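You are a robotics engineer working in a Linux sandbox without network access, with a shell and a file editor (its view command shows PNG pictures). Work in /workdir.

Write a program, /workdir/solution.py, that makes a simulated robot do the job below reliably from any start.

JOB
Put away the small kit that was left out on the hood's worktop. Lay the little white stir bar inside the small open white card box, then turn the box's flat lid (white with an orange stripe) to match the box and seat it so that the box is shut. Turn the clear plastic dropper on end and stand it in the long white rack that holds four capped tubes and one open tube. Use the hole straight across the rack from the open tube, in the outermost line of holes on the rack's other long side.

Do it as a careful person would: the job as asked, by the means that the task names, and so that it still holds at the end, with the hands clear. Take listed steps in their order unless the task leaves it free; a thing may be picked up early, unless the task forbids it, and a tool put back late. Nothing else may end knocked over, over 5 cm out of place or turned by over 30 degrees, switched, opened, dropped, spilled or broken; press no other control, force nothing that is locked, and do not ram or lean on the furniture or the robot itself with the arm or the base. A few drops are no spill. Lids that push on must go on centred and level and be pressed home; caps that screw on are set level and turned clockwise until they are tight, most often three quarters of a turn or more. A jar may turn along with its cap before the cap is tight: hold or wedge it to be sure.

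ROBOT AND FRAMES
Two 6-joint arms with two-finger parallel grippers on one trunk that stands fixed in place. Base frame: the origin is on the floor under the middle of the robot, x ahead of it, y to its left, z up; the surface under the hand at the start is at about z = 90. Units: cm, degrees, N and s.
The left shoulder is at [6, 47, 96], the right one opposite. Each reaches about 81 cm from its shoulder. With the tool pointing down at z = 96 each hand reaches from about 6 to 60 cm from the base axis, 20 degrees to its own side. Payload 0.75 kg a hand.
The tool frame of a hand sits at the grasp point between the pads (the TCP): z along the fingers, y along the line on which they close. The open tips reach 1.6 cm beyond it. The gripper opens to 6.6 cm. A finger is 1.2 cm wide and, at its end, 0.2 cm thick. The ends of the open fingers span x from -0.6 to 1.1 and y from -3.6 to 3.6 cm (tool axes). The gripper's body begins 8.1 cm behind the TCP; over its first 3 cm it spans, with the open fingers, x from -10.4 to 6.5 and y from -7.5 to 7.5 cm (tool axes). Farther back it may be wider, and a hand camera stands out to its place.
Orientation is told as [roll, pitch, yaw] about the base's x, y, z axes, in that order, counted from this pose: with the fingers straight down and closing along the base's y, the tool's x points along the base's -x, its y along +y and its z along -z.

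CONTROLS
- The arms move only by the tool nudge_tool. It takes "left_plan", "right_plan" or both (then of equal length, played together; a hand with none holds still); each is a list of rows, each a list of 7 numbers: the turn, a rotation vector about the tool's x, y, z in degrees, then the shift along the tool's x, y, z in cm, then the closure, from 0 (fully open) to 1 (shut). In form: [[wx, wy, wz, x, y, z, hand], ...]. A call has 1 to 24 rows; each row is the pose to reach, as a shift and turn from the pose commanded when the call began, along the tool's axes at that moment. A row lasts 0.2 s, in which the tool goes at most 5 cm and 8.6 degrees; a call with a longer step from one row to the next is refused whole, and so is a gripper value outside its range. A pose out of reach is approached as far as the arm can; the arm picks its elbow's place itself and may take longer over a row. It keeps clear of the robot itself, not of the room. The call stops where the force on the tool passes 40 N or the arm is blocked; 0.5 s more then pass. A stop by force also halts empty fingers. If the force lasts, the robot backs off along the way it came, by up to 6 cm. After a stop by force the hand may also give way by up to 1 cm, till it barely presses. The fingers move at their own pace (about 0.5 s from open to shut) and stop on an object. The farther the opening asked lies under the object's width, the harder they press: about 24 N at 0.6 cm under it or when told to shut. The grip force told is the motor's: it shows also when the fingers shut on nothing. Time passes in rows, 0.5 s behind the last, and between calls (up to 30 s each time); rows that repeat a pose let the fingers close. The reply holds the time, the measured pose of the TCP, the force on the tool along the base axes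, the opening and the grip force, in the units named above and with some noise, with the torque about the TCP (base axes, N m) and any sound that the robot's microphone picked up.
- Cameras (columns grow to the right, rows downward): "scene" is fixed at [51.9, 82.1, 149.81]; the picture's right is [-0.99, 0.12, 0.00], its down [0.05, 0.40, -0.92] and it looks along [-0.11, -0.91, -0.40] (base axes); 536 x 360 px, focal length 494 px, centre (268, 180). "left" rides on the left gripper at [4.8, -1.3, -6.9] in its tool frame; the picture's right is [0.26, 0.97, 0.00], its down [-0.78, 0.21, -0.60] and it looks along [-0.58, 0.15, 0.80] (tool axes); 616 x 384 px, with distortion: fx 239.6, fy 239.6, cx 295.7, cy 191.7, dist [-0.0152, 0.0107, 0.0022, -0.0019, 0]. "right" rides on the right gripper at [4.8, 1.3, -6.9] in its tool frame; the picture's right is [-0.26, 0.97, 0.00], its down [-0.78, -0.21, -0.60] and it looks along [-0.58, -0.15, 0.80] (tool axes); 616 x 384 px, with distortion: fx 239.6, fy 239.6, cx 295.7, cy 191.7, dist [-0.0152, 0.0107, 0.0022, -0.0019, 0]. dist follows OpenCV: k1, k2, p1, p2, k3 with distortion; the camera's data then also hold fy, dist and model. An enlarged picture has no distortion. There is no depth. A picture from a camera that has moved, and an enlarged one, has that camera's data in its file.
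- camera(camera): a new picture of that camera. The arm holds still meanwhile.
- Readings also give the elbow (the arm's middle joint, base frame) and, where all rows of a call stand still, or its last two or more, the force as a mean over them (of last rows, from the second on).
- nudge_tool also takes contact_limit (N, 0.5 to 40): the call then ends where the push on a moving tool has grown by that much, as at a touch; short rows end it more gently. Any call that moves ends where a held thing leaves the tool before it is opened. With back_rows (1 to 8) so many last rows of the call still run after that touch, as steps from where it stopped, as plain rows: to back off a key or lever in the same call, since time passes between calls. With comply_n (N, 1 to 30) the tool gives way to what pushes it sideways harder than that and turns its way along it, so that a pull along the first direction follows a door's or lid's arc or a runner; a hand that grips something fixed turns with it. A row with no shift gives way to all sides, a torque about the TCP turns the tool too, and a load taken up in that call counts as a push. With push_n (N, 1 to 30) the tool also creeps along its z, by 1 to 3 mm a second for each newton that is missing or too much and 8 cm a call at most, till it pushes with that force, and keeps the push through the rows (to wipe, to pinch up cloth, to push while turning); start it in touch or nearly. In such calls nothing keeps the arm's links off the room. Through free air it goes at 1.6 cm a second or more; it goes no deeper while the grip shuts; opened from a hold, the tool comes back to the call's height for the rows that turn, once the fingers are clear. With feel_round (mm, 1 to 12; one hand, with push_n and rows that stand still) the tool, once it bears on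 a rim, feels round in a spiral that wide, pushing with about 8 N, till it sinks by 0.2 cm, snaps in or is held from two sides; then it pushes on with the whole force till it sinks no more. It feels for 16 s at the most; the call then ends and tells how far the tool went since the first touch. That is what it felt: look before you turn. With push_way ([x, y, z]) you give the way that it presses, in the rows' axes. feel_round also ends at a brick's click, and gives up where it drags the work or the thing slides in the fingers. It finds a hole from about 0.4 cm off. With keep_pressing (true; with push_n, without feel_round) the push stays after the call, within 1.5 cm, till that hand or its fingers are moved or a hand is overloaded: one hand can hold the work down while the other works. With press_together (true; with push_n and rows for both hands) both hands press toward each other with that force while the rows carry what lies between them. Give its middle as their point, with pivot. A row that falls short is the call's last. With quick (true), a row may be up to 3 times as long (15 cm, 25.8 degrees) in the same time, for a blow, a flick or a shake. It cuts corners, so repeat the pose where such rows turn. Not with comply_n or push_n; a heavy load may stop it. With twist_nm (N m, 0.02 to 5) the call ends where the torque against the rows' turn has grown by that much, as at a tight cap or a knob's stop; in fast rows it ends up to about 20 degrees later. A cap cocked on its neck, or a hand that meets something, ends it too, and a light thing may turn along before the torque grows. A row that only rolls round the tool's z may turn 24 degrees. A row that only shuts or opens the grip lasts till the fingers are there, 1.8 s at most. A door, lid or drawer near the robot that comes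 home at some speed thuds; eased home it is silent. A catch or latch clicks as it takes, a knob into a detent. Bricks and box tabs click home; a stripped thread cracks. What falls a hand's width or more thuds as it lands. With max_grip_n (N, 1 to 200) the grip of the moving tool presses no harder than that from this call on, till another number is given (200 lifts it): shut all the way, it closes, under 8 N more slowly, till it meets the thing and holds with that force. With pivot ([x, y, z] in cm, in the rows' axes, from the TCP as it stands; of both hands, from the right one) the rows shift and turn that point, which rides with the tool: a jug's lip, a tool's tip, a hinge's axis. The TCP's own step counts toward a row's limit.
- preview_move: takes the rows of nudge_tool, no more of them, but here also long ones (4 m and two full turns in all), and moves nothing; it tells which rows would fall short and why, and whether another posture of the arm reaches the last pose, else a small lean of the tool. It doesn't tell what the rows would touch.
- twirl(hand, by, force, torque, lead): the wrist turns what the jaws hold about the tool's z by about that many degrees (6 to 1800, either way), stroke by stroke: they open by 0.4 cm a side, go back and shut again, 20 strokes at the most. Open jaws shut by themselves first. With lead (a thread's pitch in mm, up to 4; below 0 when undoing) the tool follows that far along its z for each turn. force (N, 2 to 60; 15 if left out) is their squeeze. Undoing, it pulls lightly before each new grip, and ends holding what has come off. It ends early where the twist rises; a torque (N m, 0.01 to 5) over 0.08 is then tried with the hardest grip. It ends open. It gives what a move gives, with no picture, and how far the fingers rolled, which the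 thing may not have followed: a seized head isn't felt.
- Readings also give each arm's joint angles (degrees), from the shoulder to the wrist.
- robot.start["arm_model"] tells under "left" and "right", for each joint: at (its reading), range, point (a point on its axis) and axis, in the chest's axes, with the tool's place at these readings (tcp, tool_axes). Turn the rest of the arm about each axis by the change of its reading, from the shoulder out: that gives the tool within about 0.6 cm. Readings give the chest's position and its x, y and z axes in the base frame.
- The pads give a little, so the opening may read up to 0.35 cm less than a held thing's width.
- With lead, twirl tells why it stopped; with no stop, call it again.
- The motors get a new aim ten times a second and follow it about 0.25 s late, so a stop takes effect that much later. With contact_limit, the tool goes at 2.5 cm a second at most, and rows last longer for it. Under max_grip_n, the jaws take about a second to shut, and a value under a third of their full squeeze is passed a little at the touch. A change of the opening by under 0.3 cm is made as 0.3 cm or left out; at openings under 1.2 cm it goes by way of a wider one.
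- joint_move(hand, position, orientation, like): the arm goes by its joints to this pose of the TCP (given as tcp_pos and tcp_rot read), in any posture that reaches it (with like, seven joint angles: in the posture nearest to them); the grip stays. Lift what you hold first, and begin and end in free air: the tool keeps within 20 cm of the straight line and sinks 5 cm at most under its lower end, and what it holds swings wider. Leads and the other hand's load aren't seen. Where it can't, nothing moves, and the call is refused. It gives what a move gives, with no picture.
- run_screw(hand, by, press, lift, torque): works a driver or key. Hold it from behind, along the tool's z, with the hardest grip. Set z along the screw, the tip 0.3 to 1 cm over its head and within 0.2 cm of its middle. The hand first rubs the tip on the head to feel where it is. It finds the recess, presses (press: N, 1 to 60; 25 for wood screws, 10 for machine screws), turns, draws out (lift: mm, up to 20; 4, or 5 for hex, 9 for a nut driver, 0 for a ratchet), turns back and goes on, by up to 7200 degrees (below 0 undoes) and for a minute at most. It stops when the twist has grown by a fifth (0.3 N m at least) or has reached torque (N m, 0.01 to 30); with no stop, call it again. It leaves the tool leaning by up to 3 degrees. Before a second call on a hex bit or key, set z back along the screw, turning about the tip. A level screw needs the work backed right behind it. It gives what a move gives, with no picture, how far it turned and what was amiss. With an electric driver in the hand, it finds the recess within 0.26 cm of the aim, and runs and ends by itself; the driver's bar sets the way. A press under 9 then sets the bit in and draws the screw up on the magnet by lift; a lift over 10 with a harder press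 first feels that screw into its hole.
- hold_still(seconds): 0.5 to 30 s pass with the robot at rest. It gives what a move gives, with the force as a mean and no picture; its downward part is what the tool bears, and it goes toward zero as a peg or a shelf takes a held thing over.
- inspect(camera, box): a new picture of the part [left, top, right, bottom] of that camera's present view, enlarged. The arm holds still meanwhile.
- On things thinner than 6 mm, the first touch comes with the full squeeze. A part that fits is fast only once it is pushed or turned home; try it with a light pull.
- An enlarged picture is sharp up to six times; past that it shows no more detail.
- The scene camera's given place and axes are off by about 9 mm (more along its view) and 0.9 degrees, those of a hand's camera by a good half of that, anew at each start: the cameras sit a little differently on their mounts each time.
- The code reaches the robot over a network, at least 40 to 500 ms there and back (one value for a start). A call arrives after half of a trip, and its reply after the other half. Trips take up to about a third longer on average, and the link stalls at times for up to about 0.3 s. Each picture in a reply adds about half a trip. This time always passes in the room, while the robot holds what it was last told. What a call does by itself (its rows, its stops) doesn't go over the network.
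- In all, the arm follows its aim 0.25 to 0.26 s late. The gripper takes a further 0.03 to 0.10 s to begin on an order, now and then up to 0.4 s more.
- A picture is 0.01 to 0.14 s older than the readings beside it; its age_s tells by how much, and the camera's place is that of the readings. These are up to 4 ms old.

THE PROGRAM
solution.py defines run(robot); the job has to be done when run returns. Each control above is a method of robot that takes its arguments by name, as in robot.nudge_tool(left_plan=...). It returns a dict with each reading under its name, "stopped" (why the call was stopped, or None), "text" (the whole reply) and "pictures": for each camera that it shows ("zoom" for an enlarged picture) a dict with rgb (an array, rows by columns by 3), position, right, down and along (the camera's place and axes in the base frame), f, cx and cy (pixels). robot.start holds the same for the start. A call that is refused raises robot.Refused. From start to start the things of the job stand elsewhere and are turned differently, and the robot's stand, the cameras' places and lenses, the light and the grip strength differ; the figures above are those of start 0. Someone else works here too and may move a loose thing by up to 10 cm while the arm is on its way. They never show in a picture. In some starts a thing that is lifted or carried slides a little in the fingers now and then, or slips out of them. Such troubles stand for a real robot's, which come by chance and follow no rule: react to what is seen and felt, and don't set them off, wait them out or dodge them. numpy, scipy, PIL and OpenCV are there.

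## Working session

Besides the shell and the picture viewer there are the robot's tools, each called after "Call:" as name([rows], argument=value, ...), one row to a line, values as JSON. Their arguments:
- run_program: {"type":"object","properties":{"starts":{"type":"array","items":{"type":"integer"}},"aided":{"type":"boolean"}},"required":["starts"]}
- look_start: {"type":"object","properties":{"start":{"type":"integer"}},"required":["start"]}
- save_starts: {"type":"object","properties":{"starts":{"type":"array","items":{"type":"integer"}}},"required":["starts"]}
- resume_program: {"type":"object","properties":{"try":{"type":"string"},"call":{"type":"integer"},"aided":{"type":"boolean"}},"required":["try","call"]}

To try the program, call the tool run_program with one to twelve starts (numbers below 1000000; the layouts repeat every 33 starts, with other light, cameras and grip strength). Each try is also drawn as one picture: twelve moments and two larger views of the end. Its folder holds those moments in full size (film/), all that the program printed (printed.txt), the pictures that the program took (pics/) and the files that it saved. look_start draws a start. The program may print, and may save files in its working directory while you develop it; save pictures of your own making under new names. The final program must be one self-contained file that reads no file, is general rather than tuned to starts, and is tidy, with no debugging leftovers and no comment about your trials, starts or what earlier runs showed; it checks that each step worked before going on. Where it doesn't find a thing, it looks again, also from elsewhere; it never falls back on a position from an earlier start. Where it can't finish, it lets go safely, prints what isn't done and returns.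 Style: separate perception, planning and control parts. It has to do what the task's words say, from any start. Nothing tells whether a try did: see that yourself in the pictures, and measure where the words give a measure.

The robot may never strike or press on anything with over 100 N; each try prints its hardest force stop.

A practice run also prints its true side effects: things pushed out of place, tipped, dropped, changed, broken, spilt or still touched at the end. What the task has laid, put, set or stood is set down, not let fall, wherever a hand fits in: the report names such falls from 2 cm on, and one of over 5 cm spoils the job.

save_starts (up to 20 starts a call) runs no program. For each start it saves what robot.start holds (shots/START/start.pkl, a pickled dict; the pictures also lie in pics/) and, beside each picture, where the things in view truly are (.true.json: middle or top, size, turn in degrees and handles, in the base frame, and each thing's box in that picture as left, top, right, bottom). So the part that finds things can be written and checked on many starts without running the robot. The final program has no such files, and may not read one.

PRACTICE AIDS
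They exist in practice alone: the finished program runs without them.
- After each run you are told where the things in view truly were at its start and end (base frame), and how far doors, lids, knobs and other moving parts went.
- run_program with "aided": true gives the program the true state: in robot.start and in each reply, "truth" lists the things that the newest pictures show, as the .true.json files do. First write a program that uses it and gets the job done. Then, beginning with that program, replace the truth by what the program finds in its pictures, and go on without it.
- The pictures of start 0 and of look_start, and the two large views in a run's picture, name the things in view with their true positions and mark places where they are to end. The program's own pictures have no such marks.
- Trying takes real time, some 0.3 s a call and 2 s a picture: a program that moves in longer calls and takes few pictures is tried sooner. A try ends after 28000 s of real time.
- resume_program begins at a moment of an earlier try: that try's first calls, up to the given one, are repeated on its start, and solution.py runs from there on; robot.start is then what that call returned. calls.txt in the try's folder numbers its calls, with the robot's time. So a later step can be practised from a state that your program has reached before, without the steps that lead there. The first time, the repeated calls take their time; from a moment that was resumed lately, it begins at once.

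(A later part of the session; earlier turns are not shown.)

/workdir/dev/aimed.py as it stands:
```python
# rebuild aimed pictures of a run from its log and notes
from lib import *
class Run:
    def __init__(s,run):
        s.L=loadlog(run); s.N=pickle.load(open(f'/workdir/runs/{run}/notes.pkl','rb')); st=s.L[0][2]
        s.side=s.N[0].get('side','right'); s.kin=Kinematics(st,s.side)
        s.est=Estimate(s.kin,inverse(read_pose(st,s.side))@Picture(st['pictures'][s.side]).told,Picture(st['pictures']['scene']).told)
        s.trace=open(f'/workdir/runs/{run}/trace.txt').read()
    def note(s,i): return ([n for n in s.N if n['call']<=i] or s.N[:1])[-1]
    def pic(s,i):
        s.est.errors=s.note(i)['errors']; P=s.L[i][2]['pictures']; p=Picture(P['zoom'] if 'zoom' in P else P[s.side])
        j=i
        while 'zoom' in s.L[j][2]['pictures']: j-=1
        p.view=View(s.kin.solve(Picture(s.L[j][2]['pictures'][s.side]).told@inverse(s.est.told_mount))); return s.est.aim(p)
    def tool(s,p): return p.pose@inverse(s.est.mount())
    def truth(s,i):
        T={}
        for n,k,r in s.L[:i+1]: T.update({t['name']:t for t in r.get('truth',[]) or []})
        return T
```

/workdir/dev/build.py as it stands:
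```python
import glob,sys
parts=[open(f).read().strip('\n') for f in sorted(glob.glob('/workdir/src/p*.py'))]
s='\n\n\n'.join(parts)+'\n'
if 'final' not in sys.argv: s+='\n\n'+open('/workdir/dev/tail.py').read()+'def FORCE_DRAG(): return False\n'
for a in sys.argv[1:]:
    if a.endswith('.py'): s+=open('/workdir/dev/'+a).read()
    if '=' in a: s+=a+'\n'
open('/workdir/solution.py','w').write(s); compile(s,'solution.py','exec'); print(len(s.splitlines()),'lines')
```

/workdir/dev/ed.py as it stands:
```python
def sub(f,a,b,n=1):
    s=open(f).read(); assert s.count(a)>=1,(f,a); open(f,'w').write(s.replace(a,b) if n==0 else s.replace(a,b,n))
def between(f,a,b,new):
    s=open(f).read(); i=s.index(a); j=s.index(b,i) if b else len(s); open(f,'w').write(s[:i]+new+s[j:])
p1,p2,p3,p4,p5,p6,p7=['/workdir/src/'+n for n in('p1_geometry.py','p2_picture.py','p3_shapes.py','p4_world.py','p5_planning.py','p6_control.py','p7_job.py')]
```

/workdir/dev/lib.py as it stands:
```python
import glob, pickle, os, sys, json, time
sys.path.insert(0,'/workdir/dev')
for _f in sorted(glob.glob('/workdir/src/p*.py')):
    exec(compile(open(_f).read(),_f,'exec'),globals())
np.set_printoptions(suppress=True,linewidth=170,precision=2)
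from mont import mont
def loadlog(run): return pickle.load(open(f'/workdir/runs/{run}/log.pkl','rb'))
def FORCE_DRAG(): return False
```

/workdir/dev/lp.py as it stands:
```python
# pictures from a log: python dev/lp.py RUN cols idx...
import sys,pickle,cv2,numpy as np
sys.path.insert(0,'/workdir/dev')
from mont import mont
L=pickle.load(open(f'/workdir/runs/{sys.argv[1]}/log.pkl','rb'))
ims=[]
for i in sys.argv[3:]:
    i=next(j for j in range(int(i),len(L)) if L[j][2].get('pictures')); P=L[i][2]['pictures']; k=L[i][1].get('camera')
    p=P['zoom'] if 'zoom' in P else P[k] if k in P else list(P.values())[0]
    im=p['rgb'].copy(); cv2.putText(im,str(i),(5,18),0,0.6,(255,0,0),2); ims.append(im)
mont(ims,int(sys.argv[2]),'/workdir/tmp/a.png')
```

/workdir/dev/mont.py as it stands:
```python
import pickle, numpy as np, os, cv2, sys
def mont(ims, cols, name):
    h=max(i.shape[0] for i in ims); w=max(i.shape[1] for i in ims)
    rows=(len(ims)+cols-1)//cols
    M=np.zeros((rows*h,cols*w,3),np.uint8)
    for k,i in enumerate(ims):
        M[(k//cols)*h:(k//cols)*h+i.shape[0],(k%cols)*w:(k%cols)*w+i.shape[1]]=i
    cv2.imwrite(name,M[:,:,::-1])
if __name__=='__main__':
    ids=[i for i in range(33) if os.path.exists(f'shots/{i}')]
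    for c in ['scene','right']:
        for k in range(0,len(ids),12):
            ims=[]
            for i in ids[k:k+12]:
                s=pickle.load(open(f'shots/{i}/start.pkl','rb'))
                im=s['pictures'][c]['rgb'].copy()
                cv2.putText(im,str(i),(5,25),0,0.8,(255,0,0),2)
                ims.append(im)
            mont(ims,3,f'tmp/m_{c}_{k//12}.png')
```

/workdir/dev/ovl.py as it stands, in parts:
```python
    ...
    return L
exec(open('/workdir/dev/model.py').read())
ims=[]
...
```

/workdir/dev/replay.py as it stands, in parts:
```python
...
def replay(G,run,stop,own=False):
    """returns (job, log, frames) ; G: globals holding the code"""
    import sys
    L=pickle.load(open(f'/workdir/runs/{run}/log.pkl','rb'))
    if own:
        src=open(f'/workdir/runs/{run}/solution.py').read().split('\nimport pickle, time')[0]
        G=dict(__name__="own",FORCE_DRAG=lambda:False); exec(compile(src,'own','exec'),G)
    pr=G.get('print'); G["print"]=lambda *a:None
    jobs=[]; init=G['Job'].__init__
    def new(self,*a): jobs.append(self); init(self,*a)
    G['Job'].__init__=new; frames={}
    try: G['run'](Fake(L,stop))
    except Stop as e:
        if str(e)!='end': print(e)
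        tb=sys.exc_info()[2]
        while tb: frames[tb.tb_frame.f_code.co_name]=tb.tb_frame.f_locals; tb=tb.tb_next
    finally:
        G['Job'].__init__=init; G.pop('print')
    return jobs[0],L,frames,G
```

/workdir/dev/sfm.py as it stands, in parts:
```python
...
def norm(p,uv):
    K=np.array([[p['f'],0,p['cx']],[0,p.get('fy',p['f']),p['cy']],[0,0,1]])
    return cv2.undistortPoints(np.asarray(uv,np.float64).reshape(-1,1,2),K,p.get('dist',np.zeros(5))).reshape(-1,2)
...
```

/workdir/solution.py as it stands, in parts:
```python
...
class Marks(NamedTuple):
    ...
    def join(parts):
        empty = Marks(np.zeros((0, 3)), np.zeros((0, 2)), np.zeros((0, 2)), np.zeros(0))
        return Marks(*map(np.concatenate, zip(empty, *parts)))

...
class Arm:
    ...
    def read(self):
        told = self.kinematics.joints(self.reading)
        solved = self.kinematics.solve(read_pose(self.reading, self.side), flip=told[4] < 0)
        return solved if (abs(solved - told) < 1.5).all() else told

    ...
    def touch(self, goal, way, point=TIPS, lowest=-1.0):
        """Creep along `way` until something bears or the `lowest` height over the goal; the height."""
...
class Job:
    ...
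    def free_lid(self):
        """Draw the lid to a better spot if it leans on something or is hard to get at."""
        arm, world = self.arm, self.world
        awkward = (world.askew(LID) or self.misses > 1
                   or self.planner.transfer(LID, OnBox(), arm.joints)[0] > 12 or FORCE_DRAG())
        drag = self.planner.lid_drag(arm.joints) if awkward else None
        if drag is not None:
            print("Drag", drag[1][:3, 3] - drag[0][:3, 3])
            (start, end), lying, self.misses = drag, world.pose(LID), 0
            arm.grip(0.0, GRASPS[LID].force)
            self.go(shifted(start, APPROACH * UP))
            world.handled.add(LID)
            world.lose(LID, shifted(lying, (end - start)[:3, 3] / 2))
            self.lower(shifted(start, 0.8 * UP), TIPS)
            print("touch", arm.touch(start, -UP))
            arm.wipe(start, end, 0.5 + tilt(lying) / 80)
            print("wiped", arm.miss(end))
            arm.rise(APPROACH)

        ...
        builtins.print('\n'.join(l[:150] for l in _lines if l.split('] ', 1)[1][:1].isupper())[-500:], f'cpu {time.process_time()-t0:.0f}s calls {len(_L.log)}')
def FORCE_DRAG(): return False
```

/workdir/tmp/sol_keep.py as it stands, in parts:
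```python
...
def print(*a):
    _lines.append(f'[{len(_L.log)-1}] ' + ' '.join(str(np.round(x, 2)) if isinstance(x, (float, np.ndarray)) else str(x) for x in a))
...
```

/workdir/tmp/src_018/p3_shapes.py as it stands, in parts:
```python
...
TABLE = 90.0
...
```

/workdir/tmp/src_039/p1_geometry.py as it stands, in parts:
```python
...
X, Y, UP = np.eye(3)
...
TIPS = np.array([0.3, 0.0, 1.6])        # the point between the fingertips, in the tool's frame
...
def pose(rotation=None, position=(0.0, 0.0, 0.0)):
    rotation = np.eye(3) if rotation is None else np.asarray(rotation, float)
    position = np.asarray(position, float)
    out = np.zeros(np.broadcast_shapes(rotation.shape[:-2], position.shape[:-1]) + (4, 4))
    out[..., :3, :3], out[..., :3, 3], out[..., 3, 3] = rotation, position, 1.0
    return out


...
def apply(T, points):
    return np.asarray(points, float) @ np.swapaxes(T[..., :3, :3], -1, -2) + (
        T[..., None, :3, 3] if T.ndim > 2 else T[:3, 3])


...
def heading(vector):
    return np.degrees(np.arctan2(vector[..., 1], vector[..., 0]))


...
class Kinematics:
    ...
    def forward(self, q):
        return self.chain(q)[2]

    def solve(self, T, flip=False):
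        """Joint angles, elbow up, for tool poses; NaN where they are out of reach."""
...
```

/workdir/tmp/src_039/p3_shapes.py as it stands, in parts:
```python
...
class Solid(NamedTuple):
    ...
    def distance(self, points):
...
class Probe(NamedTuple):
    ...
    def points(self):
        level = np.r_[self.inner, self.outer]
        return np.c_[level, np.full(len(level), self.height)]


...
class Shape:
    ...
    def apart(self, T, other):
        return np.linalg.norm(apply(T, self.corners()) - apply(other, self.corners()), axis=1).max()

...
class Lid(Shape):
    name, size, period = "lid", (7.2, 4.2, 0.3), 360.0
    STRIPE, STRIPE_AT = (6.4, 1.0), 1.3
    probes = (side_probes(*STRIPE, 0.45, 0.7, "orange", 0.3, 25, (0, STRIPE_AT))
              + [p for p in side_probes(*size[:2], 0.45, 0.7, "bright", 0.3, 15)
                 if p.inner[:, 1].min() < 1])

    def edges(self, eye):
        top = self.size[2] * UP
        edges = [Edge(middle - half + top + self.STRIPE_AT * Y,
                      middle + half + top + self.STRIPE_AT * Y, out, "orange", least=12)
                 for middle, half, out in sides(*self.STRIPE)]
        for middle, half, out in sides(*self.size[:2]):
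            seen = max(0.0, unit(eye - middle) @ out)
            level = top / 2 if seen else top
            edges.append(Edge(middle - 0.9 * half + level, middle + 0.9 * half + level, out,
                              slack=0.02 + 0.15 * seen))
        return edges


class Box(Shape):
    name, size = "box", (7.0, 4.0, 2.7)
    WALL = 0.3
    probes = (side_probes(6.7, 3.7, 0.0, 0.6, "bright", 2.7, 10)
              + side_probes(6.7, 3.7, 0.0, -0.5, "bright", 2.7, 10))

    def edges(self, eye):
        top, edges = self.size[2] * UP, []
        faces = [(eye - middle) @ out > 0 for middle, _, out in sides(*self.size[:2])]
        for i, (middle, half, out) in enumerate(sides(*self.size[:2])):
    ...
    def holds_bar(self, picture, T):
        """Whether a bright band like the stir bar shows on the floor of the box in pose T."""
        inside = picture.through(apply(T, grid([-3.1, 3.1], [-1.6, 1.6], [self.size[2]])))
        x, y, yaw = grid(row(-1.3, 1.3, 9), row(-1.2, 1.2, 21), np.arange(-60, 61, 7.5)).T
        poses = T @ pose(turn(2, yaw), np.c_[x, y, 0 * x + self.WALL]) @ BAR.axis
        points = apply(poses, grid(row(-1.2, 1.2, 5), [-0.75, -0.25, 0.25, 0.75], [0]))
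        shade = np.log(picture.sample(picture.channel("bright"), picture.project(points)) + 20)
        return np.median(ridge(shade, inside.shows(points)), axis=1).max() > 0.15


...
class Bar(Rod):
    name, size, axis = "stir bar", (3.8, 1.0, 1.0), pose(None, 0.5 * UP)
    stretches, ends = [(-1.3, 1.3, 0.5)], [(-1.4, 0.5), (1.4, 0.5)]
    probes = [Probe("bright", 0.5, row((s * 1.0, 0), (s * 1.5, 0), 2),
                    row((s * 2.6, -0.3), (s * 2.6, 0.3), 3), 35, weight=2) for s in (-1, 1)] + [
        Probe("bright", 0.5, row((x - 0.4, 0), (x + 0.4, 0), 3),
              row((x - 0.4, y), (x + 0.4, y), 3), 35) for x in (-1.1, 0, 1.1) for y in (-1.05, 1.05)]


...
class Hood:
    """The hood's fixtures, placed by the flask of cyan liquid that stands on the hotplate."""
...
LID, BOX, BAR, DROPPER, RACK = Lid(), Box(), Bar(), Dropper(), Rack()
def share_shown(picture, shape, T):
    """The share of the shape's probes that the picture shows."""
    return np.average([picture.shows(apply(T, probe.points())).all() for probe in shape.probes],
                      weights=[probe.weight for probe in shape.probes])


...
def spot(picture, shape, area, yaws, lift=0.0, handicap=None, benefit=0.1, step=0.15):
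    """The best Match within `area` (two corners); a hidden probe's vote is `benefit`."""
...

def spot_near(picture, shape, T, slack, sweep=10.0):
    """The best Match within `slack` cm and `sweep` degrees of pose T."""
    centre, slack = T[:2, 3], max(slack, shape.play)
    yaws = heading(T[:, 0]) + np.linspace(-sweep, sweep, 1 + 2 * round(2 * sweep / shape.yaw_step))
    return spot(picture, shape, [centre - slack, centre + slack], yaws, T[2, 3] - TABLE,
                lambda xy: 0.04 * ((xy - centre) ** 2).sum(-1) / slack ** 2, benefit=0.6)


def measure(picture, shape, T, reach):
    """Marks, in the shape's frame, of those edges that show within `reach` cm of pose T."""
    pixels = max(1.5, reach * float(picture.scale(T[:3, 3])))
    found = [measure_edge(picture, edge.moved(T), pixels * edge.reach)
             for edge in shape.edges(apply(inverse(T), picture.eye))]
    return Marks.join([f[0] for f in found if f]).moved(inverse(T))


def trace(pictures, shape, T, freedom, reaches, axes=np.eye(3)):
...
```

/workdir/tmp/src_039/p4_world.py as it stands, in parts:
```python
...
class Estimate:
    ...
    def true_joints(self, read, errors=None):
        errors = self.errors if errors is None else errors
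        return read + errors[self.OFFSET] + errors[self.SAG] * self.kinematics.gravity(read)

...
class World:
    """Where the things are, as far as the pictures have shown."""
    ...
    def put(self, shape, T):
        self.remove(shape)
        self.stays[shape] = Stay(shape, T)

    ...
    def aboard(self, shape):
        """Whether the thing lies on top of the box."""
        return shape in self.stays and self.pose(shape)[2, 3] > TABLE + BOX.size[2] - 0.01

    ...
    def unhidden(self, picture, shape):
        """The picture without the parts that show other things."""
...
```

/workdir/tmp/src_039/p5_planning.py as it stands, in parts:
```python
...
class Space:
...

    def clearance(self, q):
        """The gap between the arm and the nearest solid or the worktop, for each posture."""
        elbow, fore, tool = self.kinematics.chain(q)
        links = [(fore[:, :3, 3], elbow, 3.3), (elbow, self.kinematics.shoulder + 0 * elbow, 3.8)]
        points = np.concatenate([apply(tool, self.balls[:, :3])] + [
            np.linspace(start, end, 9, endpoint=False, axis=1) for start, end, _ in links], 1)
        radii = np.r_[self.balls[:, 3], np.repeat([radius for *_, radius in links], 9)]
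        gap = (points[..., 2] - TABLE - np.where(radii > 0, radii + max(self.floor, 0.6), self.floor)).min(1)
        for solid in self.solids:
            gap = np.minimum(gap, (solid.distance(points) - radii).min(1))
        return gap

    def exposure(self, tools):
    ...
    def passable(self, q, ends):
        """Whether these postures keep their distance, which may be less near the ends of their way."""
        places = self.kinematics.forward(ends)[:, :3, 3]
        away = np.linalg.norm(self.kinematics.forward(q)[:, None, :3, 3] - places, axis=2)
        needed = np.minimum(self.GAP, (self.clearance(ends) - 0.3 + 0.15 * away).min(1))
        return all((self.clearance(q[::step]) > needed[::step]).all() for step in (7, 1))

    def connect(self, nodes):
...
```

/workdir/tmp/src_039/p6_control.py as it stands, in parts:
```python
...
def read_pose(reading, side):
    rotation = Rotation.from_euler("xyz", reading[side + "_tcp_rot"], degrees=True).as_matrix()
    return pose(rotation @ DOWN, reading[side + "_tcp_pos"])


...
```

```bash
cd /workdir && cat > /tmp/t.py <<'EOF'
from aimed import *
R=Run('039_start45')
for i in range(153,166):
    n,k,r=R.L[i]; T={t['name']:t for t in r.get('truth',[]) or []}
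    print(i,n,len(k.get('right_plan',[])),r.get('right_tcp_pos'),r.get('right_tcp_rot'),r.get('right_force'),[(nm,T[nm]['centre'],T[nm]['yaw'],T[nm].get('tilt')) for nm in ('dropper','indicator paper box','box lid') if nm in T])
N=R.note(157); print(N['call'],N['load'][1],N['tool'],{k:v[:3,3] for k,v in N['stays'].items()})
R.est.errors=N['errors']
for i in (158,159):
    r=R.L[i][2]; q=R.est.true_joints(R.kin.solve(read_pose(r,'right'))); T=R.kin.forward(q); D=T@N['load'][1]
    print(i,'believed dropper ends',apply(D,np.array([[-7.7,0,.5],[0,0,.5],[7.7,0,.5]])).round(1),'tips',apply(T,TIPS))
EOF
dev/x /tmp/t.py; python dev/lp.py 039_start45 2 142 157
```

```text
153 nudge_tool 3 [54.46, -4.26, 92.09] [-22.4, -14.3, 102.8] [-6.6, -5.4, 2.4] [('dropper', [55.0, -3.0, 90.7], -90.0, 0), ('indicator paper box', [47.2, -5.4, 91.3], 26.0, 0), ('box lid', [47.2, -5.4, 92.9], -153.0, 0)]
154 nudge_tool 3 [54.57, -4.18, 92.07] [-22.6, -14.3, 102.9] [-6.1, -4.9, 6.9] [('dropper', [55.0, -3.0, 90.7], -90.0, 0), ('indicator paper box', [47.2, -5.4, 91.3], 26.0, 0), ('box lid', [47.2, -5.4, 92.9], -153.0, 0)]
155 nudge_tool 5 [54.68, -4.13, 91.95] [-22.4, -14.2, 103.0] [-22.1, -18.1, -0.2] [('dropper', [55.3, -3.0, 90.7], -88.0, 1), ('indicator paper box', [47.2, -5.4, 91.3], 26.0, 0), ('box lid', [47.2, -5.4, 92.9], -153.0, 0)]
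156 nudge_tool 7 [53.3, -4.37, 95.04] [-21.8, -13.9, 102.4] [9.6, 7.2, -4.3] [('dropper', [53.9, -3.2, 93.8], -89.0, 2), ('indicator paper box', [47.2, -5.4, 91.3], 26.0, 0), ('box lid', [47.2, -5.4, 92.9], -153.0, 0)]
157 camera 0 None None None [('dropper', [53.9, -3.2, 93.8], -89.0, 2), ('indicator paper box', [47.2, -5.4, 91.3], 26.0, 0), ('box lid', [47.2, -5.4, 92.9], -153.0, 0)]
158 nudge_tool 24 [43.23, -7.43, 94.74] [-9.3, -16.1, 126.0] [18.5, 14.2, 3.4] [('dropper', [42.8, -6.2, 93.6], -62.0, 13), ('indicator paper box', [46.8, -5.5, 92.1], 25.0, 13), ('box lid', [46.5, -5.7, 93.6], -154.0, 13)]
159 nudge_tool 4 [41.54, -7.7, 93.45] [-8.0, -16.1, 127.4] [16.0, 14.0, -1.4] [('dropper', [41.1, -6.5, 92.3], -60.0, 15), ('indicator paper box', [47.8, -4.8, 91.3], 24.0, 0), ('box lid', [47.8, -4.8, 92.9], -155.0, 0)]
160 nudge_tool 3 [41.57, -7.76, 92.44] [-8.0, -16.2, 127.1] [3.6, 2.4, 5.9] [('dropper', [41.1, -6.5, 91.3], -61.0, 15), ('indicator paper box', [47.8, -4.8, 91.3], 24.0, 0), ('box lid', [47.8, -4.8, 92.9], -155.0, 0)]
161 nudge_tool 2 [41.57, -7.78, 92.37] [-8.0, -16.1, 127.5] [-4.9, -4.4, 2.0] [('dropper', [41.1, -6.6, 91.3], -60.0, 15), ('indicator paper box', [47.8, -4.8, 91.3], 24.0, 0), ('box lid', [47.8, -4.8, 92.9], -155.0, 0)]
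162 nudge_tool 3 [41.6, -7.73, 92.07] [-8.0, -16.1, 127.3] [1.6, 2.9, 6.0] [('dropper', [41.1, -6.6, 91.0], -60.0, 15), ('indicator paper box', [47.8, -4.8, 91.3], 24.0, 0), ('box lid', [47.8, -4.8, 92.9], -155.0, 0)]
163 nudge_tool 3 [41.64, -7.71, 91.81] [-8.0, -16.1, 127.2] [1.7, 1.4, 7.3] [('dropper', [41.2, -6.5, 90.7], -61.0, 15), ('indicator paper box', [47.8, -4.8, 91.3], 24.0, 0), ('box lid', [47.8, -4.8, 92.9], -155.0, 0)]
164 nudge_tool 3 [41.65, -7.7, 91.8] [-8.0, -16.3, 127.1] [4.7, 3.2, 11.2] [('dropper', [41.2, -6.5, 90.7], -61.0, 15), ('indicator paper box', [47.8, -4.8, 91.3], 24.0, 0), ('box lid', [47.8, -4.8, 92.9], -155.0, 0)]
165 nudge_tool 2 [41.64, -7.7, 91.81] [-8.0, -16.4, 127.1] [-1.8, -0.1, -3.2] [('dropper', [41.2, -6.5, 90.7], -61.0, 15), ('indicator paper box', [47.8, -4.8, 91.3], 24.0, 0), ('box lid', [47.8, -4.8, 92.9], -155.0, 0)]
157 [[ 0.95  0.07 -0.31 -0.65]
 [-0.02 -0.96 -0.28  0.23]
 [-0.31  0.28 -0.91  2.17]
 [ 0.    0.    0.    1.  ]] [[ 0.1  -0.95  0.29 52.81]
 [-0.95 -0.01  0.31 -4.34]
 [-0.29 -0.31 -0.91 95.07]
 [ 0.    0.    0.    1.  ]] {'rack': array([67.56, -5.27, 90.  ]), 'lid': array([46.65, -5.03, 92.7 ])}
158 believed dropper ends [[ 38.4   0.6  93.6]
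 [ 42.1  -6.2  93.6]
 [ 45.8 -12.9  93.6]] tips [42.71 -7.09 93.4 ]
159 believed dropper ends [[ 36.5   0.1  92.3]
 [ 40.4  -6.5  92.3]
 [ 44.3 -13.1  92.3]] tips [40.98 -7.39 92.12]
```

View /workdir/tmp/a.png

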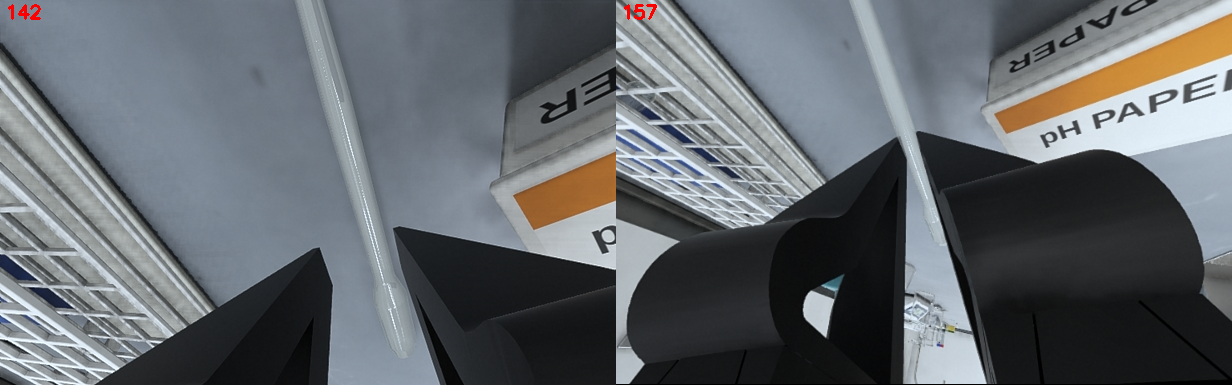

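```bash
cd /workdir && cat > /tmp/t.py <<'EOF'
from ed import *
sub(p5, '''    def clearance(self, q):
        """The gap between the arm and the nearest solid or the worktop, for each posture."""
''', '''    def gaps(self, q):
        """For each posture, the arm's gap to the floor and its gap to the nearest solid."""
''')
sub(p5, '''        gap = (points[..., 2] - TABLE - np.where(radii > 0, radii + max(self.floor, 0.6), self.floor)).min(1)
        for solid in self.solids:
            gap = np.minimum(gap, (solid.distance(points) - radii).min(1))
        return gap
''', '''        floor = TABLE + np.where(radii > 0, radii + max(self.floor, 0.6), self.floor)
        return np.c_[(points[..., 2] - floor).min(1),
                     np.min([(solid.distance(points) - radii).min(1) for solid in self.solids], axis=0)]

    def clearance(self, q):
        return self.gaps(q).min(1)
''')
sub(p5, '''        needed = np.minimum(self.GAP, (self.clearance(ends) - 0.3 + 0.15 * away).min(1))
        return all((self.clearance(q[::step]) > needed[::step]).all() for step in (7, 1))
''', '''        needed = np.minimum(self.GAP, (self.gaps(ends) - 0.3 + [0.3, 0.15] * away[..., None]).min(1))
        return all((self.gaps(q[::step]) > needed[::step]).all() for step in (7, 1))
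''')
between(p3, 'def spot_near(', 'def measure(picture', '''def spot_near(picture, shape, T, slack, sweep=10.0):
    """The best Match near pose T. Long sides also match out of step, so it then moves on to a better one."""
    turns, benefit = np.linspace(-sweep, sweep, 1 + 2 * round(2 * sweep / shape.yaw_step)), 0.6
    for reach in (slack, shape.play, shape.play):
        centre = T[:2, 3]
        match = spot(picture, shape, [centre - reach, centre + reach], heading(T[:, 0]) + turns, T[2, 3] - TABLE,
                     lambda xy: 0.04 * ((xy - centre) ** 2).sum(-1) / reach ** 2, benefit)
        if match.score < 0.5 * shape.sure or (reach >= shape.play and shape.apart(match.pose, T) < 1.5):
            break
        T, benefit = match.pose, match.score - 0.1
        if not shape.play:
            break
    return match


''')
sub(p3, 'name, size, period = "lid", (7.2, 4.2, 0.3), 360.0', 'name, size, period, play = "lid", (7.2, 4.2, 0.3), 360.0, 5.0')
sub(p3, 'name, size = "box", (7.0, 4.0, 2.7)', 'name, size, play = "box", (7.0, 4.0, 2.7), 5.0')
sub(p3, 'name, size, axis = "stir bar", (3.8, 1.0, 1.0), pose(None, 0.5 * UP)', 'name, size, axis, play = "stir bar", (3.8, 1.0, 1.0), pose(None, 0.5 * UP), 2.0')
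EOF
dev/x /tmp/t.py; python dev/build.py; grep -n "def spot_near" -A16 src/p3_shapes.py; cat > /tmp/t2.py <<'EOF'
from aimed import *
import glob,os
def old(picture, shape, T, slack, sweep=10.0):
    centre, slack = T[:2, 3], max(slack, 3.5 if shape is DROPPER else 0)
    yaws = heading(T[:, 0]) + np.linspace(-sweep, sweep, 1 + 2 * round(2 * sweep / shape.yaw_step))
    return spot(picture, shape, [centre - slack, centre + slack], yaws, T[2, 3] - TABLE, lambda xy: 0.04 * ((xy - centre) ** 2).sum(-1) / slack ** 2, benefit=0.6)
names={s.name:s for s in (BOX,LID,BAR,DROPPER)}
tn={'box':'indicator paper box','lid':'box lid','stir bar':'stir bar','dropper':'dropper'}
tot=0
for run in sorted(glob.glob('/workdir/runs/03[6-9]_start*')):
    run=os.path.basename(run)
    try: R=Run(run)
    except Exception as e: continue
    for i,(n,k,r) in enumerate(R.L):
        if n not in('camera','inspect') or k.get('camera')!=R.side or i<R.N[0]['call']+6: continue
        N=R.note(i)
        if N['call']<i-10: continue
        p=R.pic(i); W=World(R.est,Hood(N['hood'],0.0))
        allsh={s.name:s for s in (BOX,LID,BAR,DROPPER,RACK)}
        for nm,T in N['stays'].items(): W.put(allsh[nm],T)
        if N['load']: continue
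        for nm,s in names.items():
            if s not in W.stays or (s is BOX and W.aboard(LID)): continue
            c=W.unhidden(p,s); T=W.pose(s)
            if share_shown(c,s,T)<0.3: continue
            a=old(c,s,T,1.2); b=spot_near(c,s,T,1.2); tot+=1
            if np.linalg.norm((a.pose-b.pose)[:2,3])>0.5 and max(a.score,b.score)>0.45:
                t=R.truth(i).get(tn[nm]); 
                print(run,i,nm,'bel',T[:2,3].round(1),'a',a.pose[:2,3].round(1),f'{a.seen:.2f} {a.score:.2f}','b',b.pose[:2,3].round(1),f'{b.seen:.2f} {b.score:.2f}','true',t and t['centre'][:2])
print(tot)
EOF
time dev/x /tmp/t2.py
```

```text
2506 lines
426:def spot_near(picture, shape, T, slack, sweep=10.0):
427-    """The best Match near pose T. Long sides also match out of step, so it then moves on to a better one."""
428-    turns, benefit = np.linspace(-sweep, sweep, 1 + 2 * round(2 * sweep / shape.yaw_step)), 0.6
429-    for reach in (slack, shape.play, shape.play):
430-        centre = T[:2, 3]
431-        match = spot(picture, shape, [centre - reach, centre + reach], heading(T[:, 0]) + turns, T[2, 3] - TABLE,
432-                     lambda xy: 0.04 * ((xy - centre) ** 2).sum(-1) / reach ** 2, benefit)
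433-        if match.score < 0.5 * shape.sure or (reach >= shape.play and shape.apart(match.pose, T) < 1.5):
434-            break
435-        T, benefit = match.pose, match.score - 0.1
436-        if not shape.play:
437-            break
438-    return match
439-
440-
441-def measure(picture, shape, T, reach):
442-    """Marks, in the shape's frame, of those edges that show within `reach` cm of pose T."""
037_start21 35 dropper bel [ 61.9 -11.8] a [ 62.  -10.9] 0.47 0.77 b [ 62.  -11.7] 0.40 0.78 true [62.1, -12.4]
037_start21 39 dropper bel [ 61.9 -11.8] a [ 61.9 -12.3] 0.33 0.79 b [ 61.7 -13.2] 0.33 0.81 true [62.1, -12.4]
037_start21 42 dropper bel [ 61.9 -11.8] a [ 61.7 -13.5] 0.33 0.82 b [ 61.7 -14. ] 0.33 0.83 true [62.1, -12.4]
037_start26 38 stir bar bel [ 40.9 -16. ] a [ 40.9 -16.1] 0.40 0.77 b [ 41.3 -16.5] 0.50 0.77 true [40.7, -15.9]
037_start32 35 dropper bel [49.5 37.3] a [49.6 36.7] 0.53 0.78 b [49.6 36.1] 0.53 0.78 true [48.9, 35.7]
038_start27 33 box bel [40.3 -4. ] a [40.6 -3.4] 1.00 0.26 b [46.1 -4.1] 0.50 0.86 true [46.5, -3.7]
038_start27 41 dropper bel [52.8 -8.3] a [52.6 -8.8] 0.40 0.78 b [52.9 -8.2] 0.27 0.83 true [53.2, -7.9]
038_start27 96 lid bel [42.6  4.6] a [42.8  4.5] 1.00 0.85 b [42.7  5. ] 1.00 0.85 true [43.0, 5.0]
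038_start27 97 lid bel [42.6  4.6] a [42.6  4.5] 1.00 0.85 b [42.7  5. ] 1.00 0.85 true [43.0, 5.0]
038_start27 184 dropper bel [52.7 -8.3] a [52.8 -8.1] 0.73 0.81 b [52.7 -8.7] 0.67 0.84 true [53.2, -7.9]
038_start38 120 dropper bel [47.5 -2.8] a [47.6 -3.3] 0.67 0.86 b [47.4 -2.7] 0.60 0.88 true [47.1, -2.9]
038_start40 44 stir bar bel [ 41.6 -24. ] a [ 41.5 -24. ] 1.00 0.78 b [ 42.  -23.9] 1.00 0.78 true [42.0, -23.3]
038_start40 94 dropper bel [ 50.8 -10.8] a [ 51.1 -10.2] 0.53 0.82 b [ 50.9 -11.1] 0.47 0.84 true [51.0, -10.2]
038_start44 76 lid bel [37.1 -4.9] a [37.1 -4.7] 1.00 0.85 b [37.1 -5.2] 0.90 0.86 true [38.0, -5.0]
038_start44 80 lid bel [37.1 -4.9] a [37.  -4.7] 1.00 0.85 b [37.1 -5.2] 0.90 0.86 true [38.0, -5.0]
038_start6 80 lid bel [43.1 -4.9] a [43.1 -4.8] 0.90 0.73 b [42.9 -5.3] 0.90 0.73 true [43.0, -5.0]
039_start33 125 dropper bel [ 55.1 -13.8] a [ 54.9 -12.2] 0.53 0.84 b [ 54.9 -13.7] 0.47 0.84 true [55.0, -13.0]
039_start35 29 box bel [ 35.9 -13.5] a [ 35.2 -13.2] 0.75 0.65 b [ 33.3 -12.7] 0.50 0.88 true [33.3, -12.7]
039_start35 33 box bel [ 35.1 -13.2] a [ 35.4 -13.4] 0.42 0.80 b [ 34.1 -12.8] 0.25 0.89 true [33.3, -12.7]
039_start35 36 box bel [ 35.1 -13.2] a [ 34.9 -13.2] 1.00 0.60 b [ 33.2 -12.7] 0.67 0.88 true [33.3, -12.7]
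039_start35 37 box bel [ 35.1 -13.2] a [ 34.1 -12.9] 0.83 0.65 b [ 33.3 -12.7] 0.67 0.88 true [33.3, -12.7]
039_start35 46 box bel [ 35.2 -13.2] a [ 35.3 -13.3] 1.00 0.59 b [ 33.1 -12.5] 0.92 0.86 true [33.3, -12.7]
039_start35 47 box bel [ 35.1 -13.2] a [ 35.  -13.2] 1.00 0.59 b [ 33.1 -12.5] 0.83 0.86 true [33.3, -12.7]
039_start37 155 dropper bel [ 48.4 -18.4] a [ 47.3 -18. ] 0.87 0.78 b [ 47.9 -18.3] 0.67 0.82 true [48.7, -18.1]
039_start39 41 dropper bel [ 55.1 -12.9] a [ 54.6 -12.6] 0.40 0.78 b [ 54.1 -13.9] 0.40 0.80 true [55.0, -13.0]
039_start42 97 lid bel [38.5 10.4] a [38.8 10.6] 0.70 0.85 b [38.6 10.1] 0.70 0.85 true [38.0, 10.0]
039_start45 40 box bel [46.4 -2.3] a [45.4 -1.8] 0.67 0.43 b [46.5 -5.4] 0.75 0.84 true [46.9, -5.7]
039_start45 89 dropper bel [54.5 -2.8] a [54.4 -2.2] 0.60 0.80 b [54.4 -2.8] 0.53 0.81 true [55.0, -3.0]
039_start47 132 dropper bel [46.   6.2] a [45.9  6. ] 1.00 0.70 b [45.8  5.4] 0.93 0.71 true [45.6, 6.0]
778
real	1m6.727s
user	1m6.304s
sys	0m0.448s
```

```bash
cd /workdir && cat > /tmp/t.py <<'EOF'
from ed import *
between(p3, 'def spot_near(', 'def measure(picture', '''def spot_near(picture, shape, T, slack, sweep=10.0):
    """The best Match near pose T. Long sides also match out of step, so it gives way to a far better one."""
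    def around(start, reach, benefit):
        centre, turns = start[:2, 3], np.linspace(-sweep, sweep, 1 + 2 * round(2 * sweep / shape.yaw_step))
        return spot(picture, shape, [centre - reach, centre + reach], heading(start[:, 0]) + turns,
                    start[2, 3] - TABLE, lambda xy: 0.04 * ((xy - centre) ** 2).sum(-1) / reach ** 2, benefit)

    match = around(T, slack, 0.6)
    while shape.play and match.score > 0.5 * shape.sure:
        other = around(match.pose, shape.play, match.score - 0.1)
        if other.score < match.score + 0.08:
            break
        match = other
    return match


''')
EOF
dev/x /tmp/t.py; python dev/build.py; time dev/x /tmp/t2.py; grep -n "standing\|nestled\|above\|held\|set_down InRack" runs/039_start36/trace.txt | tail -12
```

```text
2507 lines
036_start37 42 dropper bel [ 57.  -10.1] a [57.1 -9.5] 0.80 0.78 b [ 57.  -10.2] 0.80 0.78 true [57.3, -9.8]
037_start21 35 dropper bel [ 61.9 -11.8] a [ 62.  -10.9] 0.47 0.77 b [ 62.1 -11.6] 0.40 0.78 true [62.1, -12.4]
037_start21 42 dropper bel [ 61.9 -11.8] a [ 61.7 -13.5] 0.33 0.82 b [ 61.8 -12.1] 0.33 0.77 true [62.1, -12.4]
037_start21 43 dropper bel [ 61.9 -11.8] a [ 61.7 -13.4] 0.33 0.82 b [ 61.7 -12.1] 0.33 0.76 true [62.1, -12.4]
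037_start26 33 dropper bel [52.2 -4.4] a [52.6 -5.8] 0.53 0.63 b [52.5 -4.8] 0.53 0.60 true [51.8, -4.5]
037_start32 42 dropper bel [49.6 36.5] a [49.5 37.1] 0.87 0.79 b [49.4 36.5] 0.93 0.77 true [48.9, 35.7]
038_start27 33 box bel [40.3 -4. ] a [40.6 -3.4] 1.00 0.26 b [46.1 -4.1] 0.50 0.86 true [46.5, -3.7]
038_start27 184 dropper bel [52.7 -8.3] a [52.8 -8.1] 0.73 0.81 b [52.7 -8.6] 0.67 0.84 true [53.2, -7.9]
038_start34 82 dropper bel [44.8 -0.5] a [44.9 -1.3] 0.47 0.87 b [44.8 -0.3] 0.47 0.86 true [45.1, 0.0]
038_start34 120 dropper bel [44.8 -0.5] a [44.8 -1.3] 0.80 0.84 b [44.8 -0.5] 0.67 0.85 true [45.1, 0.0]
038_start38 40 dropper bel [47.4 -2.9] a [47.4 -2.5] 0.67 0.79 b [47.7 -3.1] 0.67 0.78 true [47.1, -2.9]
038_start38 120 dropper bel [47.5 -2.8] a [47.6 -3.3] 0.67 0.86 b [47.5 -2.8] 0.60 0.87 true [47.1, -2.9]
038_start40 94 dropper bel [ 50.8 -10.8] a [ 51.1 -10.2] 0.53 0.82 b [ 51.  -10.9] 0.47 0.84 true [51.0, -10.2]
038_start44 32 dropper bel [ 49. -13.] a [ 49.1 -12.4] 0.33 0.84 b [ 49.  -13.3] 0.40 0.81 true [50.0, -13.0]
038_start58 29 dropper bel [ 44.2 -17.9] a [ 44.9 -18.1] 0.93 0.83 b [ 44.2 -17.9] 0.87 0.84 true [44.8, -18.8]
038_start58 49 dropper bel [ 44.3 -17.9] a [ 45.2 -18.1] 0.33 0.85 b [ 44.3 -17.7] 0.33 0.84 true [44.8, -18.8]
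038_start58 120 dropper bel [ 44.3 -17.9] a [ 44.9 -18.1] 0.47 0.86 b [ 44.3 -17.9] 0.47 0.86 true [44.8, -18.8]
038_start6 34 dropper bel [ 54.9 -13.1] a [ 55.  -12.4] 0.93 0.64 b [ 54.9 -13.4] 1.00 0.63 true [55.0, -13.0]
038_start6 128 dropper bel [ 55.1 -12.9] a [ 55.1 -11.5] 0.73 0.81 b [ 55.  -13.1] 0.60 0.81 true [55.0, -13.0]
038_start6 129 dropper bel [ 55.1 -13. ] a [ 55.  -11.5] 0.73 0.81 b [ 54.9 -13.1] 0.60 0.82 true [55.0, -13.0]
039_start33 125 dropper bel [ 55.1 -13.8] a [ 54.9 -12.2] 0.53 0.84 b [ 55.1 -13.8] 0.60 0.81 true [55.0, -13.0]
039_start35 29 box bel [ 35.9 -13.5] a [ 35.2 -13.2] 0.75 0.65 b [ 33.3 -12.7] 0.50 0.88 true [33.3, -12.7]
039_start35 33 box bel [ 35.1 -13.2] a [ 35.4 -13.4] 0.42 0.80 b [ 34.1 -12.8] 0.25 0.89 true [33.3, -12.7]
039_start35 33 dropper bel [ 48.  -13.1] a [ 47.7 -13.4] 0.40 0.82 b [ 48.2 -13.1] 0.47 0.78 true [48.0, -13.3]
039_start35 36 box bel [ 35.1 -13.2] a [ 34.9 -13.2] 1.00 0.60 b [ 33.2 -12.7] 0.67 0.87 true [33.3, -12.7]
039_start35 37 box bel [ 35.1 -13.2] a [ 34.1 -12.9] 0.83 0.65 b [ 33.3 -12.7] 0.67 0.88 true [33.3, -12.7]
039_start35 46 box bel [ 35.2 -13.2] a [ 35.3 -13.3] 1.00 0.59 b [ 33.2 -12.6] 0.92 0.87 true [33.3, -12.7]
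039_start35 47 box bel [ 35.1 -13.2] a [ 35.  -13.2] 1.00 0.59 b [ 33.1 -12.6] 0.83 0.87 true [33.3, -12.7]
039_start36 38 dropper bel [ 39.5 -15.8] a [ 40.2 -15.7] 0.40 0.81 b [ 39.5 -15.7] 0.33 0.82 true [39.3, -15.5]
039_start36 44 dropper bel [ 39.5 -15.8] a [ 39.  -15.7] 0.40 0.81 b [ 39.7 -15.8] 0.40 0.81 true [39.3, -15.5]
039_start37 155 dropper bel [ 48.4 -18.4] a [ 47.3 -18. ] 0.87 0.78 b [ 48.4 -18.3] 0.80 0.80 true [48.7, -18.1]
039_start39 39 dropper bel [ 55.  -12.9] a [ 54.5 -14. ] 0.40 0.80 b [ 55.  -12.9] 0.33 0.79 true [55.0, -13.0]
039_start39 41 dropper bel [ 55.1 -12.9] a [ 54.6 -12.6] 0.40 0.78 b [ 55.1 -12.9] 0.33 0.79 true [55.0, -13.0]
039_start39 168 dropper bel [ 55.  -12.1] a [ 55. -11.] 0.67 0.80 b [ 55. -12.] 0.60 0.82 true [55.0, -13.0]
039_start39 169 dropper bel [ 55.1 -12.8] a [ 54.9 -11.1] 0.60 0.84 b [ 55.1 -12.2] 0.60 0.83 true [55.0, -13.0]
039_start45 40 box bel [46.4 -2.3] a [45.4 -1.8] 0.67 0.43 b [46.4 -5.3] 0.83 0.80 true [46.9, -5.7]
039_start45 89 dropper bel [54.5 -2.8] a [54.4 -2.2] 0.60 0.80 b [54.5 -2.8] 0.53 0.82 true [55.0, -3.0]
039_start47 90 dropper bel [46.   6.2] a [46.1  5.5] 0.33 0.80 b [46.   6.2] 0.33 0.79 true [45.6, 6.0]
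778
68:[117] held [ 0.    0.   -0.01  0.12  0.13  0.04] [14.83 13.85 13.83 13.82 13.84]
70:[122] above [-0.05  0.04 -0.52  0.25  0.21  0.24]
83:[150] held [ 0.   -0.01  0.   -0.    0.    0.24] [0.45 0.45]
84:[150] > set_down InRack
89:[167] above [ 0.02 -0.04 -0.75 -0.37 -0.07  0.29]
91:[174] nestled [-0.15  0.06 -0.67 -0.11  0.32 -0.03]
95:[185] standing 0.42307246 [-0.29  0.2 ] [-19.58   3.51]
99:[191] standing 0.4627728 [-0.3  0.3] [-20.5    2.56]
102:[198] > set_down InRack
103:[201] above [ 0.01 -0.02 -0.52  0.18 -0.15 -0.12]
105:[208] nestled [-0.09  0.09 -0.59 -0.01 -0.14  0.14]
109:[219] standing 0.52779126 [-0.5  0.5] [1.37 4.45]
real	1m6.060s
user	1m5.510s
sys	0m0.546s
```

```bash
cd /workdir && cat > /tmp/t.py <<'EOF'
from aimed import *
import re
for run in ['039_start35','039_start36','039_start47','039_start42']:
    R=Run(run); print(run)
    c=[int(m) for m in re.findall(r'\[(\d+)\] nestled',R.trace)][0]
    for i in range(c-4,c+7):
        n,k,r=R.L[i]; T=R.truth(i); d=T['dropper']; h=np.array(T['sample rack front hole']['top'])
        print(i,n,r.get('right_width'),np.array(r.get('right_tcp_pos',[0,0,0])),r.get('right_tcp_rot'),(np.array(d['centre'])-h).round(1),d['yaw'],d['tilt'],{k:v for k,v in d.items() if k in('axis','axes','handles')})
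print(d)
EOF
dev/x /tmp/t.py
```

```text
039_start35
195 nudge_tool 0.63 [ 59.3  -16.31  97.9 ] [-8.5, -52.8, 20.9] [-0.2  0.5  7.8] -85.0 90 {}
196 nudge_tool 0.63 [ 59.3  -16.38  97.88] [-8.7, -53.0, 20.8] [-0.1  0.4  7.7] -80.0 90 {}
197 nudge_tool 0.63 [ 59.26 -16.4   98.38] [-8.6, -52.8, 20.8] [-0.2  0.4  8.2] -86.0 90 {}
198 nudge_tool 0.63 [ 59.18 -16.51  98.38] [-8.7, -52.7, 20.8] [-0.3  0.3  8.2] -86.0 90 {}
199 nudge_tool 0.63 [ 58.9  -16.23  98.4 ] [-8.8, -52.8, 20.9] [-0.5  0.5  8.2] -86.0 90 {}
200 nudge_tool 0.63 [ 58.94 -16.21  98.31] [-9.2, -52.9, 21.3] [-0.5  0.6  8.2] -81.0 90 {}
201 nudge_tool 0.63 [ 58.86 -16.18  97.87] [-9.2, -52.8, 21.4] [-0.6  0.6  7.7] -83.0 90 {}
202 nudge_tool 0.63 [ 58.89 -16.13  97.86] [-9.0, -53.0, 21.4] [-0.7  0.6  7.7] -79.0 90 {}
203 nudge_tool 1.02 [ 58.86 -16.13  97.66] [-8.8, -52.9, 21.1] [-1.5  0.5  7.3] -17.0 107 {}
204 nudge_tool 3.43 [ 58.82 -16.15  97.56] [-8.6, -52.8, 20.9] [-1.5  0.5  7.3] -17.0 107 {}
205 nudge_tool 3.43 [ 54.93 -16.87 100.69] [-8.5, -52.9, 20.8] [-1.5  0.5  7.3] -17.0 107 {}
039_start36
170 nudge_tool 0.64 [ 59.16 -16.59  98.94] [-3.1, -53.5, 15.1] [-0.3  0.4  7.7] -78.0 90 {}
171 nudge_tool 0.64 [ 59.03 -16.81  99.32] [-3.5, -53.1, 15.1] [-0.4  0.2  8.1] -79.0 90 {}
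172 nudge_tool 0.64 [ 59.06 -16.75  99.61] [-3.3, -53.1, 14.8] [-0.3  0.2  8.4] -80.0 90 {}
173 nudge_tool 0.64 [ 59.1  -16.62  99.67] [-3.1, -53.3, 14.8] [-0.3  0.3  8.5] -76.0 90 {}
174 nudge_tool 0.64 [ 58.89 -16.38  99.61] [-2.9, -53.4, 14.6] [-0.5  0.6  8.4] -74.0 90 {}
175 nudge_tool 0.64 [ 58.81 -16.32  99.19] [-3.0, -53.2, 14.8] [-0.6  0.6  8. ] -77.0 90 {}
176 nudge_tool 0.64 [ 58.83 -16.32  98.94] [-3.0, -53.1, 14.6] [-0.6  0.5  7.7] -80.0 90 {}
177 nudge_tool 0.64 [ 58.86 -16.33  98.93] [-3.0, -53.2, 14.5] [-0.5  0.5  7.7] -77.0 90 {}
178 nudge_tool 1.04 [ 58.87 -16.32  98.94] [-3.1, -53.3, 14.7] [-1.5  0.3  7.3] -7.0 107 {}
179 nudge_tool 3.45 [ 58.87 -16.33  98.94] [-3.1, -53.3, 14.6] [-1.5  0.3  7.3] -7.0 107 {}
180 nudge_tool 3.45 [ 54.85 -16.96 101.94] [-2.7, -53.3, 14.3] [-1.5  0.3  7.3] -7.0 107 {}
039_start47
172 nudge_tool 0.65 [ 59.57  -1.83 100.09] [-5.7, -58.3, 34.7] [-0.1  0.2  7.7] -80.0 89 {}
173 nudge_tool 0.65 [ 59.59  -1.74 100.07] [-6.0, -58.5, 35.5] [-0.1  0.2  7.7] -79.0 89 {}
174 nudge_tool 0.65 [ 59.56  -1.88 100.46] [-5.4, -57.6, 34.4] [-0.2  0.1  8.1] -96.0 88 {}
175 nudge_tool 0.65 [ 59.57  -1.87 100.65] [-5.4, -57.8, 34.4] [-0.2  0.1  8.3] -93.0 88 {}
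176 nudge_tool 0.65 [ 59.12  -1.45 100.7 ] [-5.5, -57.9, 34.7] [-0.6  0.5  8.3] -92.0 88 {}
177 nudge_tool 0.65 [ 59.12  -1.49 100.53] [-5.7, -58.0, 34.5] [-0.6  0.5  8.2] -90.0 88 {}
178 nudge_tool 0.65 [ 59.09  -1.46 100.21] [-5.7, -58.0, 34.7] [-0.6  0.5  7.9] -90.0 88 {}
179 nudge_tool 0.65 [ 59.13  -1.45 100.1 ] [-5.8, -58.2, 34.9] [-0.6  0.5  7.7] -86.0 89 {}
180 nudge_tool 0.65 [ 59.18  -1.4  100.09] [-5.5, -58.6, 34.7] [-0.6  0.5  7.7] -83.0 89 {}
181 nudge_tool 1.06 [ 59.18  -1.44 100.06] [-5.6, -58.4, 34.7] [-0.8  0.5  7.7] -56.0 90 {}
182 nudge_tool 3.46 [ 59.18  -1.49 100.02] [-5.6, -58.3, 34.7] [-0.8  0.5  7.7] -56.0 90 {}
039_start42
206 nudge_tool 0.63 [59.49 -1.64 99.81] [-6.0, -56.8, 33.8] [-0.5  0.2  8.2] -98.0 88 {}
207 nudge_tool 0.63 [59.49 -1.81 99.82] [-6.2, -56.5, 33.6] [-0.5  0.1  8.2] -101.0 88 {}
208 nudge_tool 0.63 [59.43 -1.8  99.85] [-5.6, -56.2, 33.1] [-0.6  0.1  8.2] -109.0 88 {}
209 nudge_tool 0.63 [ 59.56  -1.91 100.  ] [-6.8, -56.5, 33.9] [-0.4  0.   8.3] -97.0 88 {}
210 nudge_tool 0.63 [ 59.2   -1.48 100.09] [-6.8, -56.8, 33.9] [-0.8  0.4  8.4] -93.0 88 {}
211 nudge_tool 0.63 [59.05 -1.42 99.68] [-5.6, -56.5, 33.4] [-0.6  0.5  8. ] -106.0 88 {}
212 nudge_tool 0.63 [59.14 -1.47 99.71] [-6.1, -56.6, 33.6] [-0.6  0.4  8. ] -100.0 88 {}
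213 nudge_tool 0.63 [59.14 -1.46 99.44] [-6.5, -57.1, 34.0] [-0.6  0.4  7.7] -91.0 89 {}
214 nudge_tool 0.63 [59.12 -1.41 99.47] [-5.7, -57.1, 33.3] [-0.6  0.5  7.7] -96.0 89 {}
215 nudge_tool 1.02 [59.11 -1.4  99.43] [-5.9, -57.0, 33.7] [-0.8  0.5  7.7] -63.0 90 {}
216 nudge_tool 3.42 [59.09 -1.41 99.38] [-5.5, -57.0, 33.4] [-0.8  0.5  7.7] -63.0 90 {}
{'name': 'dropper', 'centre': [59.1, -1.0, 98.2], 'size': [15.5, 1.3, 1.4], 'yaw': -63.0, 'tilt': 90, 'foot_top_z': [90.5, 106.0]}
```

```bash
cd /workdir && cat > /tmp/t.py <<'EOF'
from ed import *
import re,glob
sub(p7,'''            print("touch", arm.touch(start, -UP))
''','''            arm.touch(start, -UP)
''')
for f in glob.glob('/workdir/src/p*.py'):
    L=open(f).read().split('\n')
    for i,l in enumerate(L):
        if re.match(r'\s*print\("',l) and not l.endswith('# dbg'):
            L[i]=l+'  # dbg'; print(f[-12:],l.strip()[:90])
    open(f,'w').write('\n'.join(L))
EOF
dev/x /tmp/t.py
cat > dev/build.py <<'EOF'
import glob,sys
parts=[open(f).read().strip('\n') for f in sorted(glob.glob('/workdir/src/p*.py'))]
s='\n\n\n'.join(parts)+'\n'
if 'final' in sys.argv:
    s=''.join(l for l in s.splitlines(True) if not l.rstrip().endswith('# dbg')).replace(' or FORCE_DRAG()','')
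else: s+='\n\n'+open('/workdir/dev/tail.py').read()+'def FORCE_DRAG(): return False\n'
for a in sys.argv[1:]:
    if a.endswith('.py'): s+=open('/workdir/dev/'+a).read()
    if '=' in a: s+=a+'\n'
open('/workdir/solution.py','w').write(s); compile(s,'solution.py','exec'); print(len(s.splitlines()),'lines')
EOF
python dev/build.py final; grep -n "print(" solution.py; python dev/build.py
```

```text
/p4_world.py print("fallen", merit, best[:3, 3], tilt(best))
p3_shapes.py print("standing", votes.max(), (tip - depth * down / -down[2] - mouth)[:2], np.degrees(-do
p3_shapes.py print("held", difference(fits[np.argmax(support)], held).round(2), np.array(support))
p3_shapes.py print("held", (difference(T, held).reshape(2, 3) @ axes).ravel().round(2), scores(picture,
rc/p7_job.py print("travel", "low" if low is not None else len(way))
rc/p7_job.py print("touch", height, arm.miss(goal))
rc/p7_job.py print("width", arm.opening)
rc/p7_job.py print("Width again", arm.opening)
rc/p7_job.py print("above", arm.miss(goal, point))
rc/p7_job.py print("touch", height, arm.miss(goal, point))
rc/p7_job.py print("nestled", arm.miss(seated, tip))
rc/p7_job.py print("pressed", arm.miss(seated, self.load.pose[:3, 3]), arm.snapped)
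rc/p7_job.py print("Drag", drag[1][:3, 3] - drag[0][:3, 3])
rc/p7_job.py print("wiped", arm.miss(end))
2449 lines
2403:                return print("The dropper stands in its hole, but it leans.")
2429:                print(f"Trying again: {trouble}.")
2444:        print(f"Giving up, as {trouble}. Not done: {', '.join(name for name, _ in steps)}.")
2449:        print(f"The arm could not be taken out of the way, as {trouble}.")
2507 lines
```

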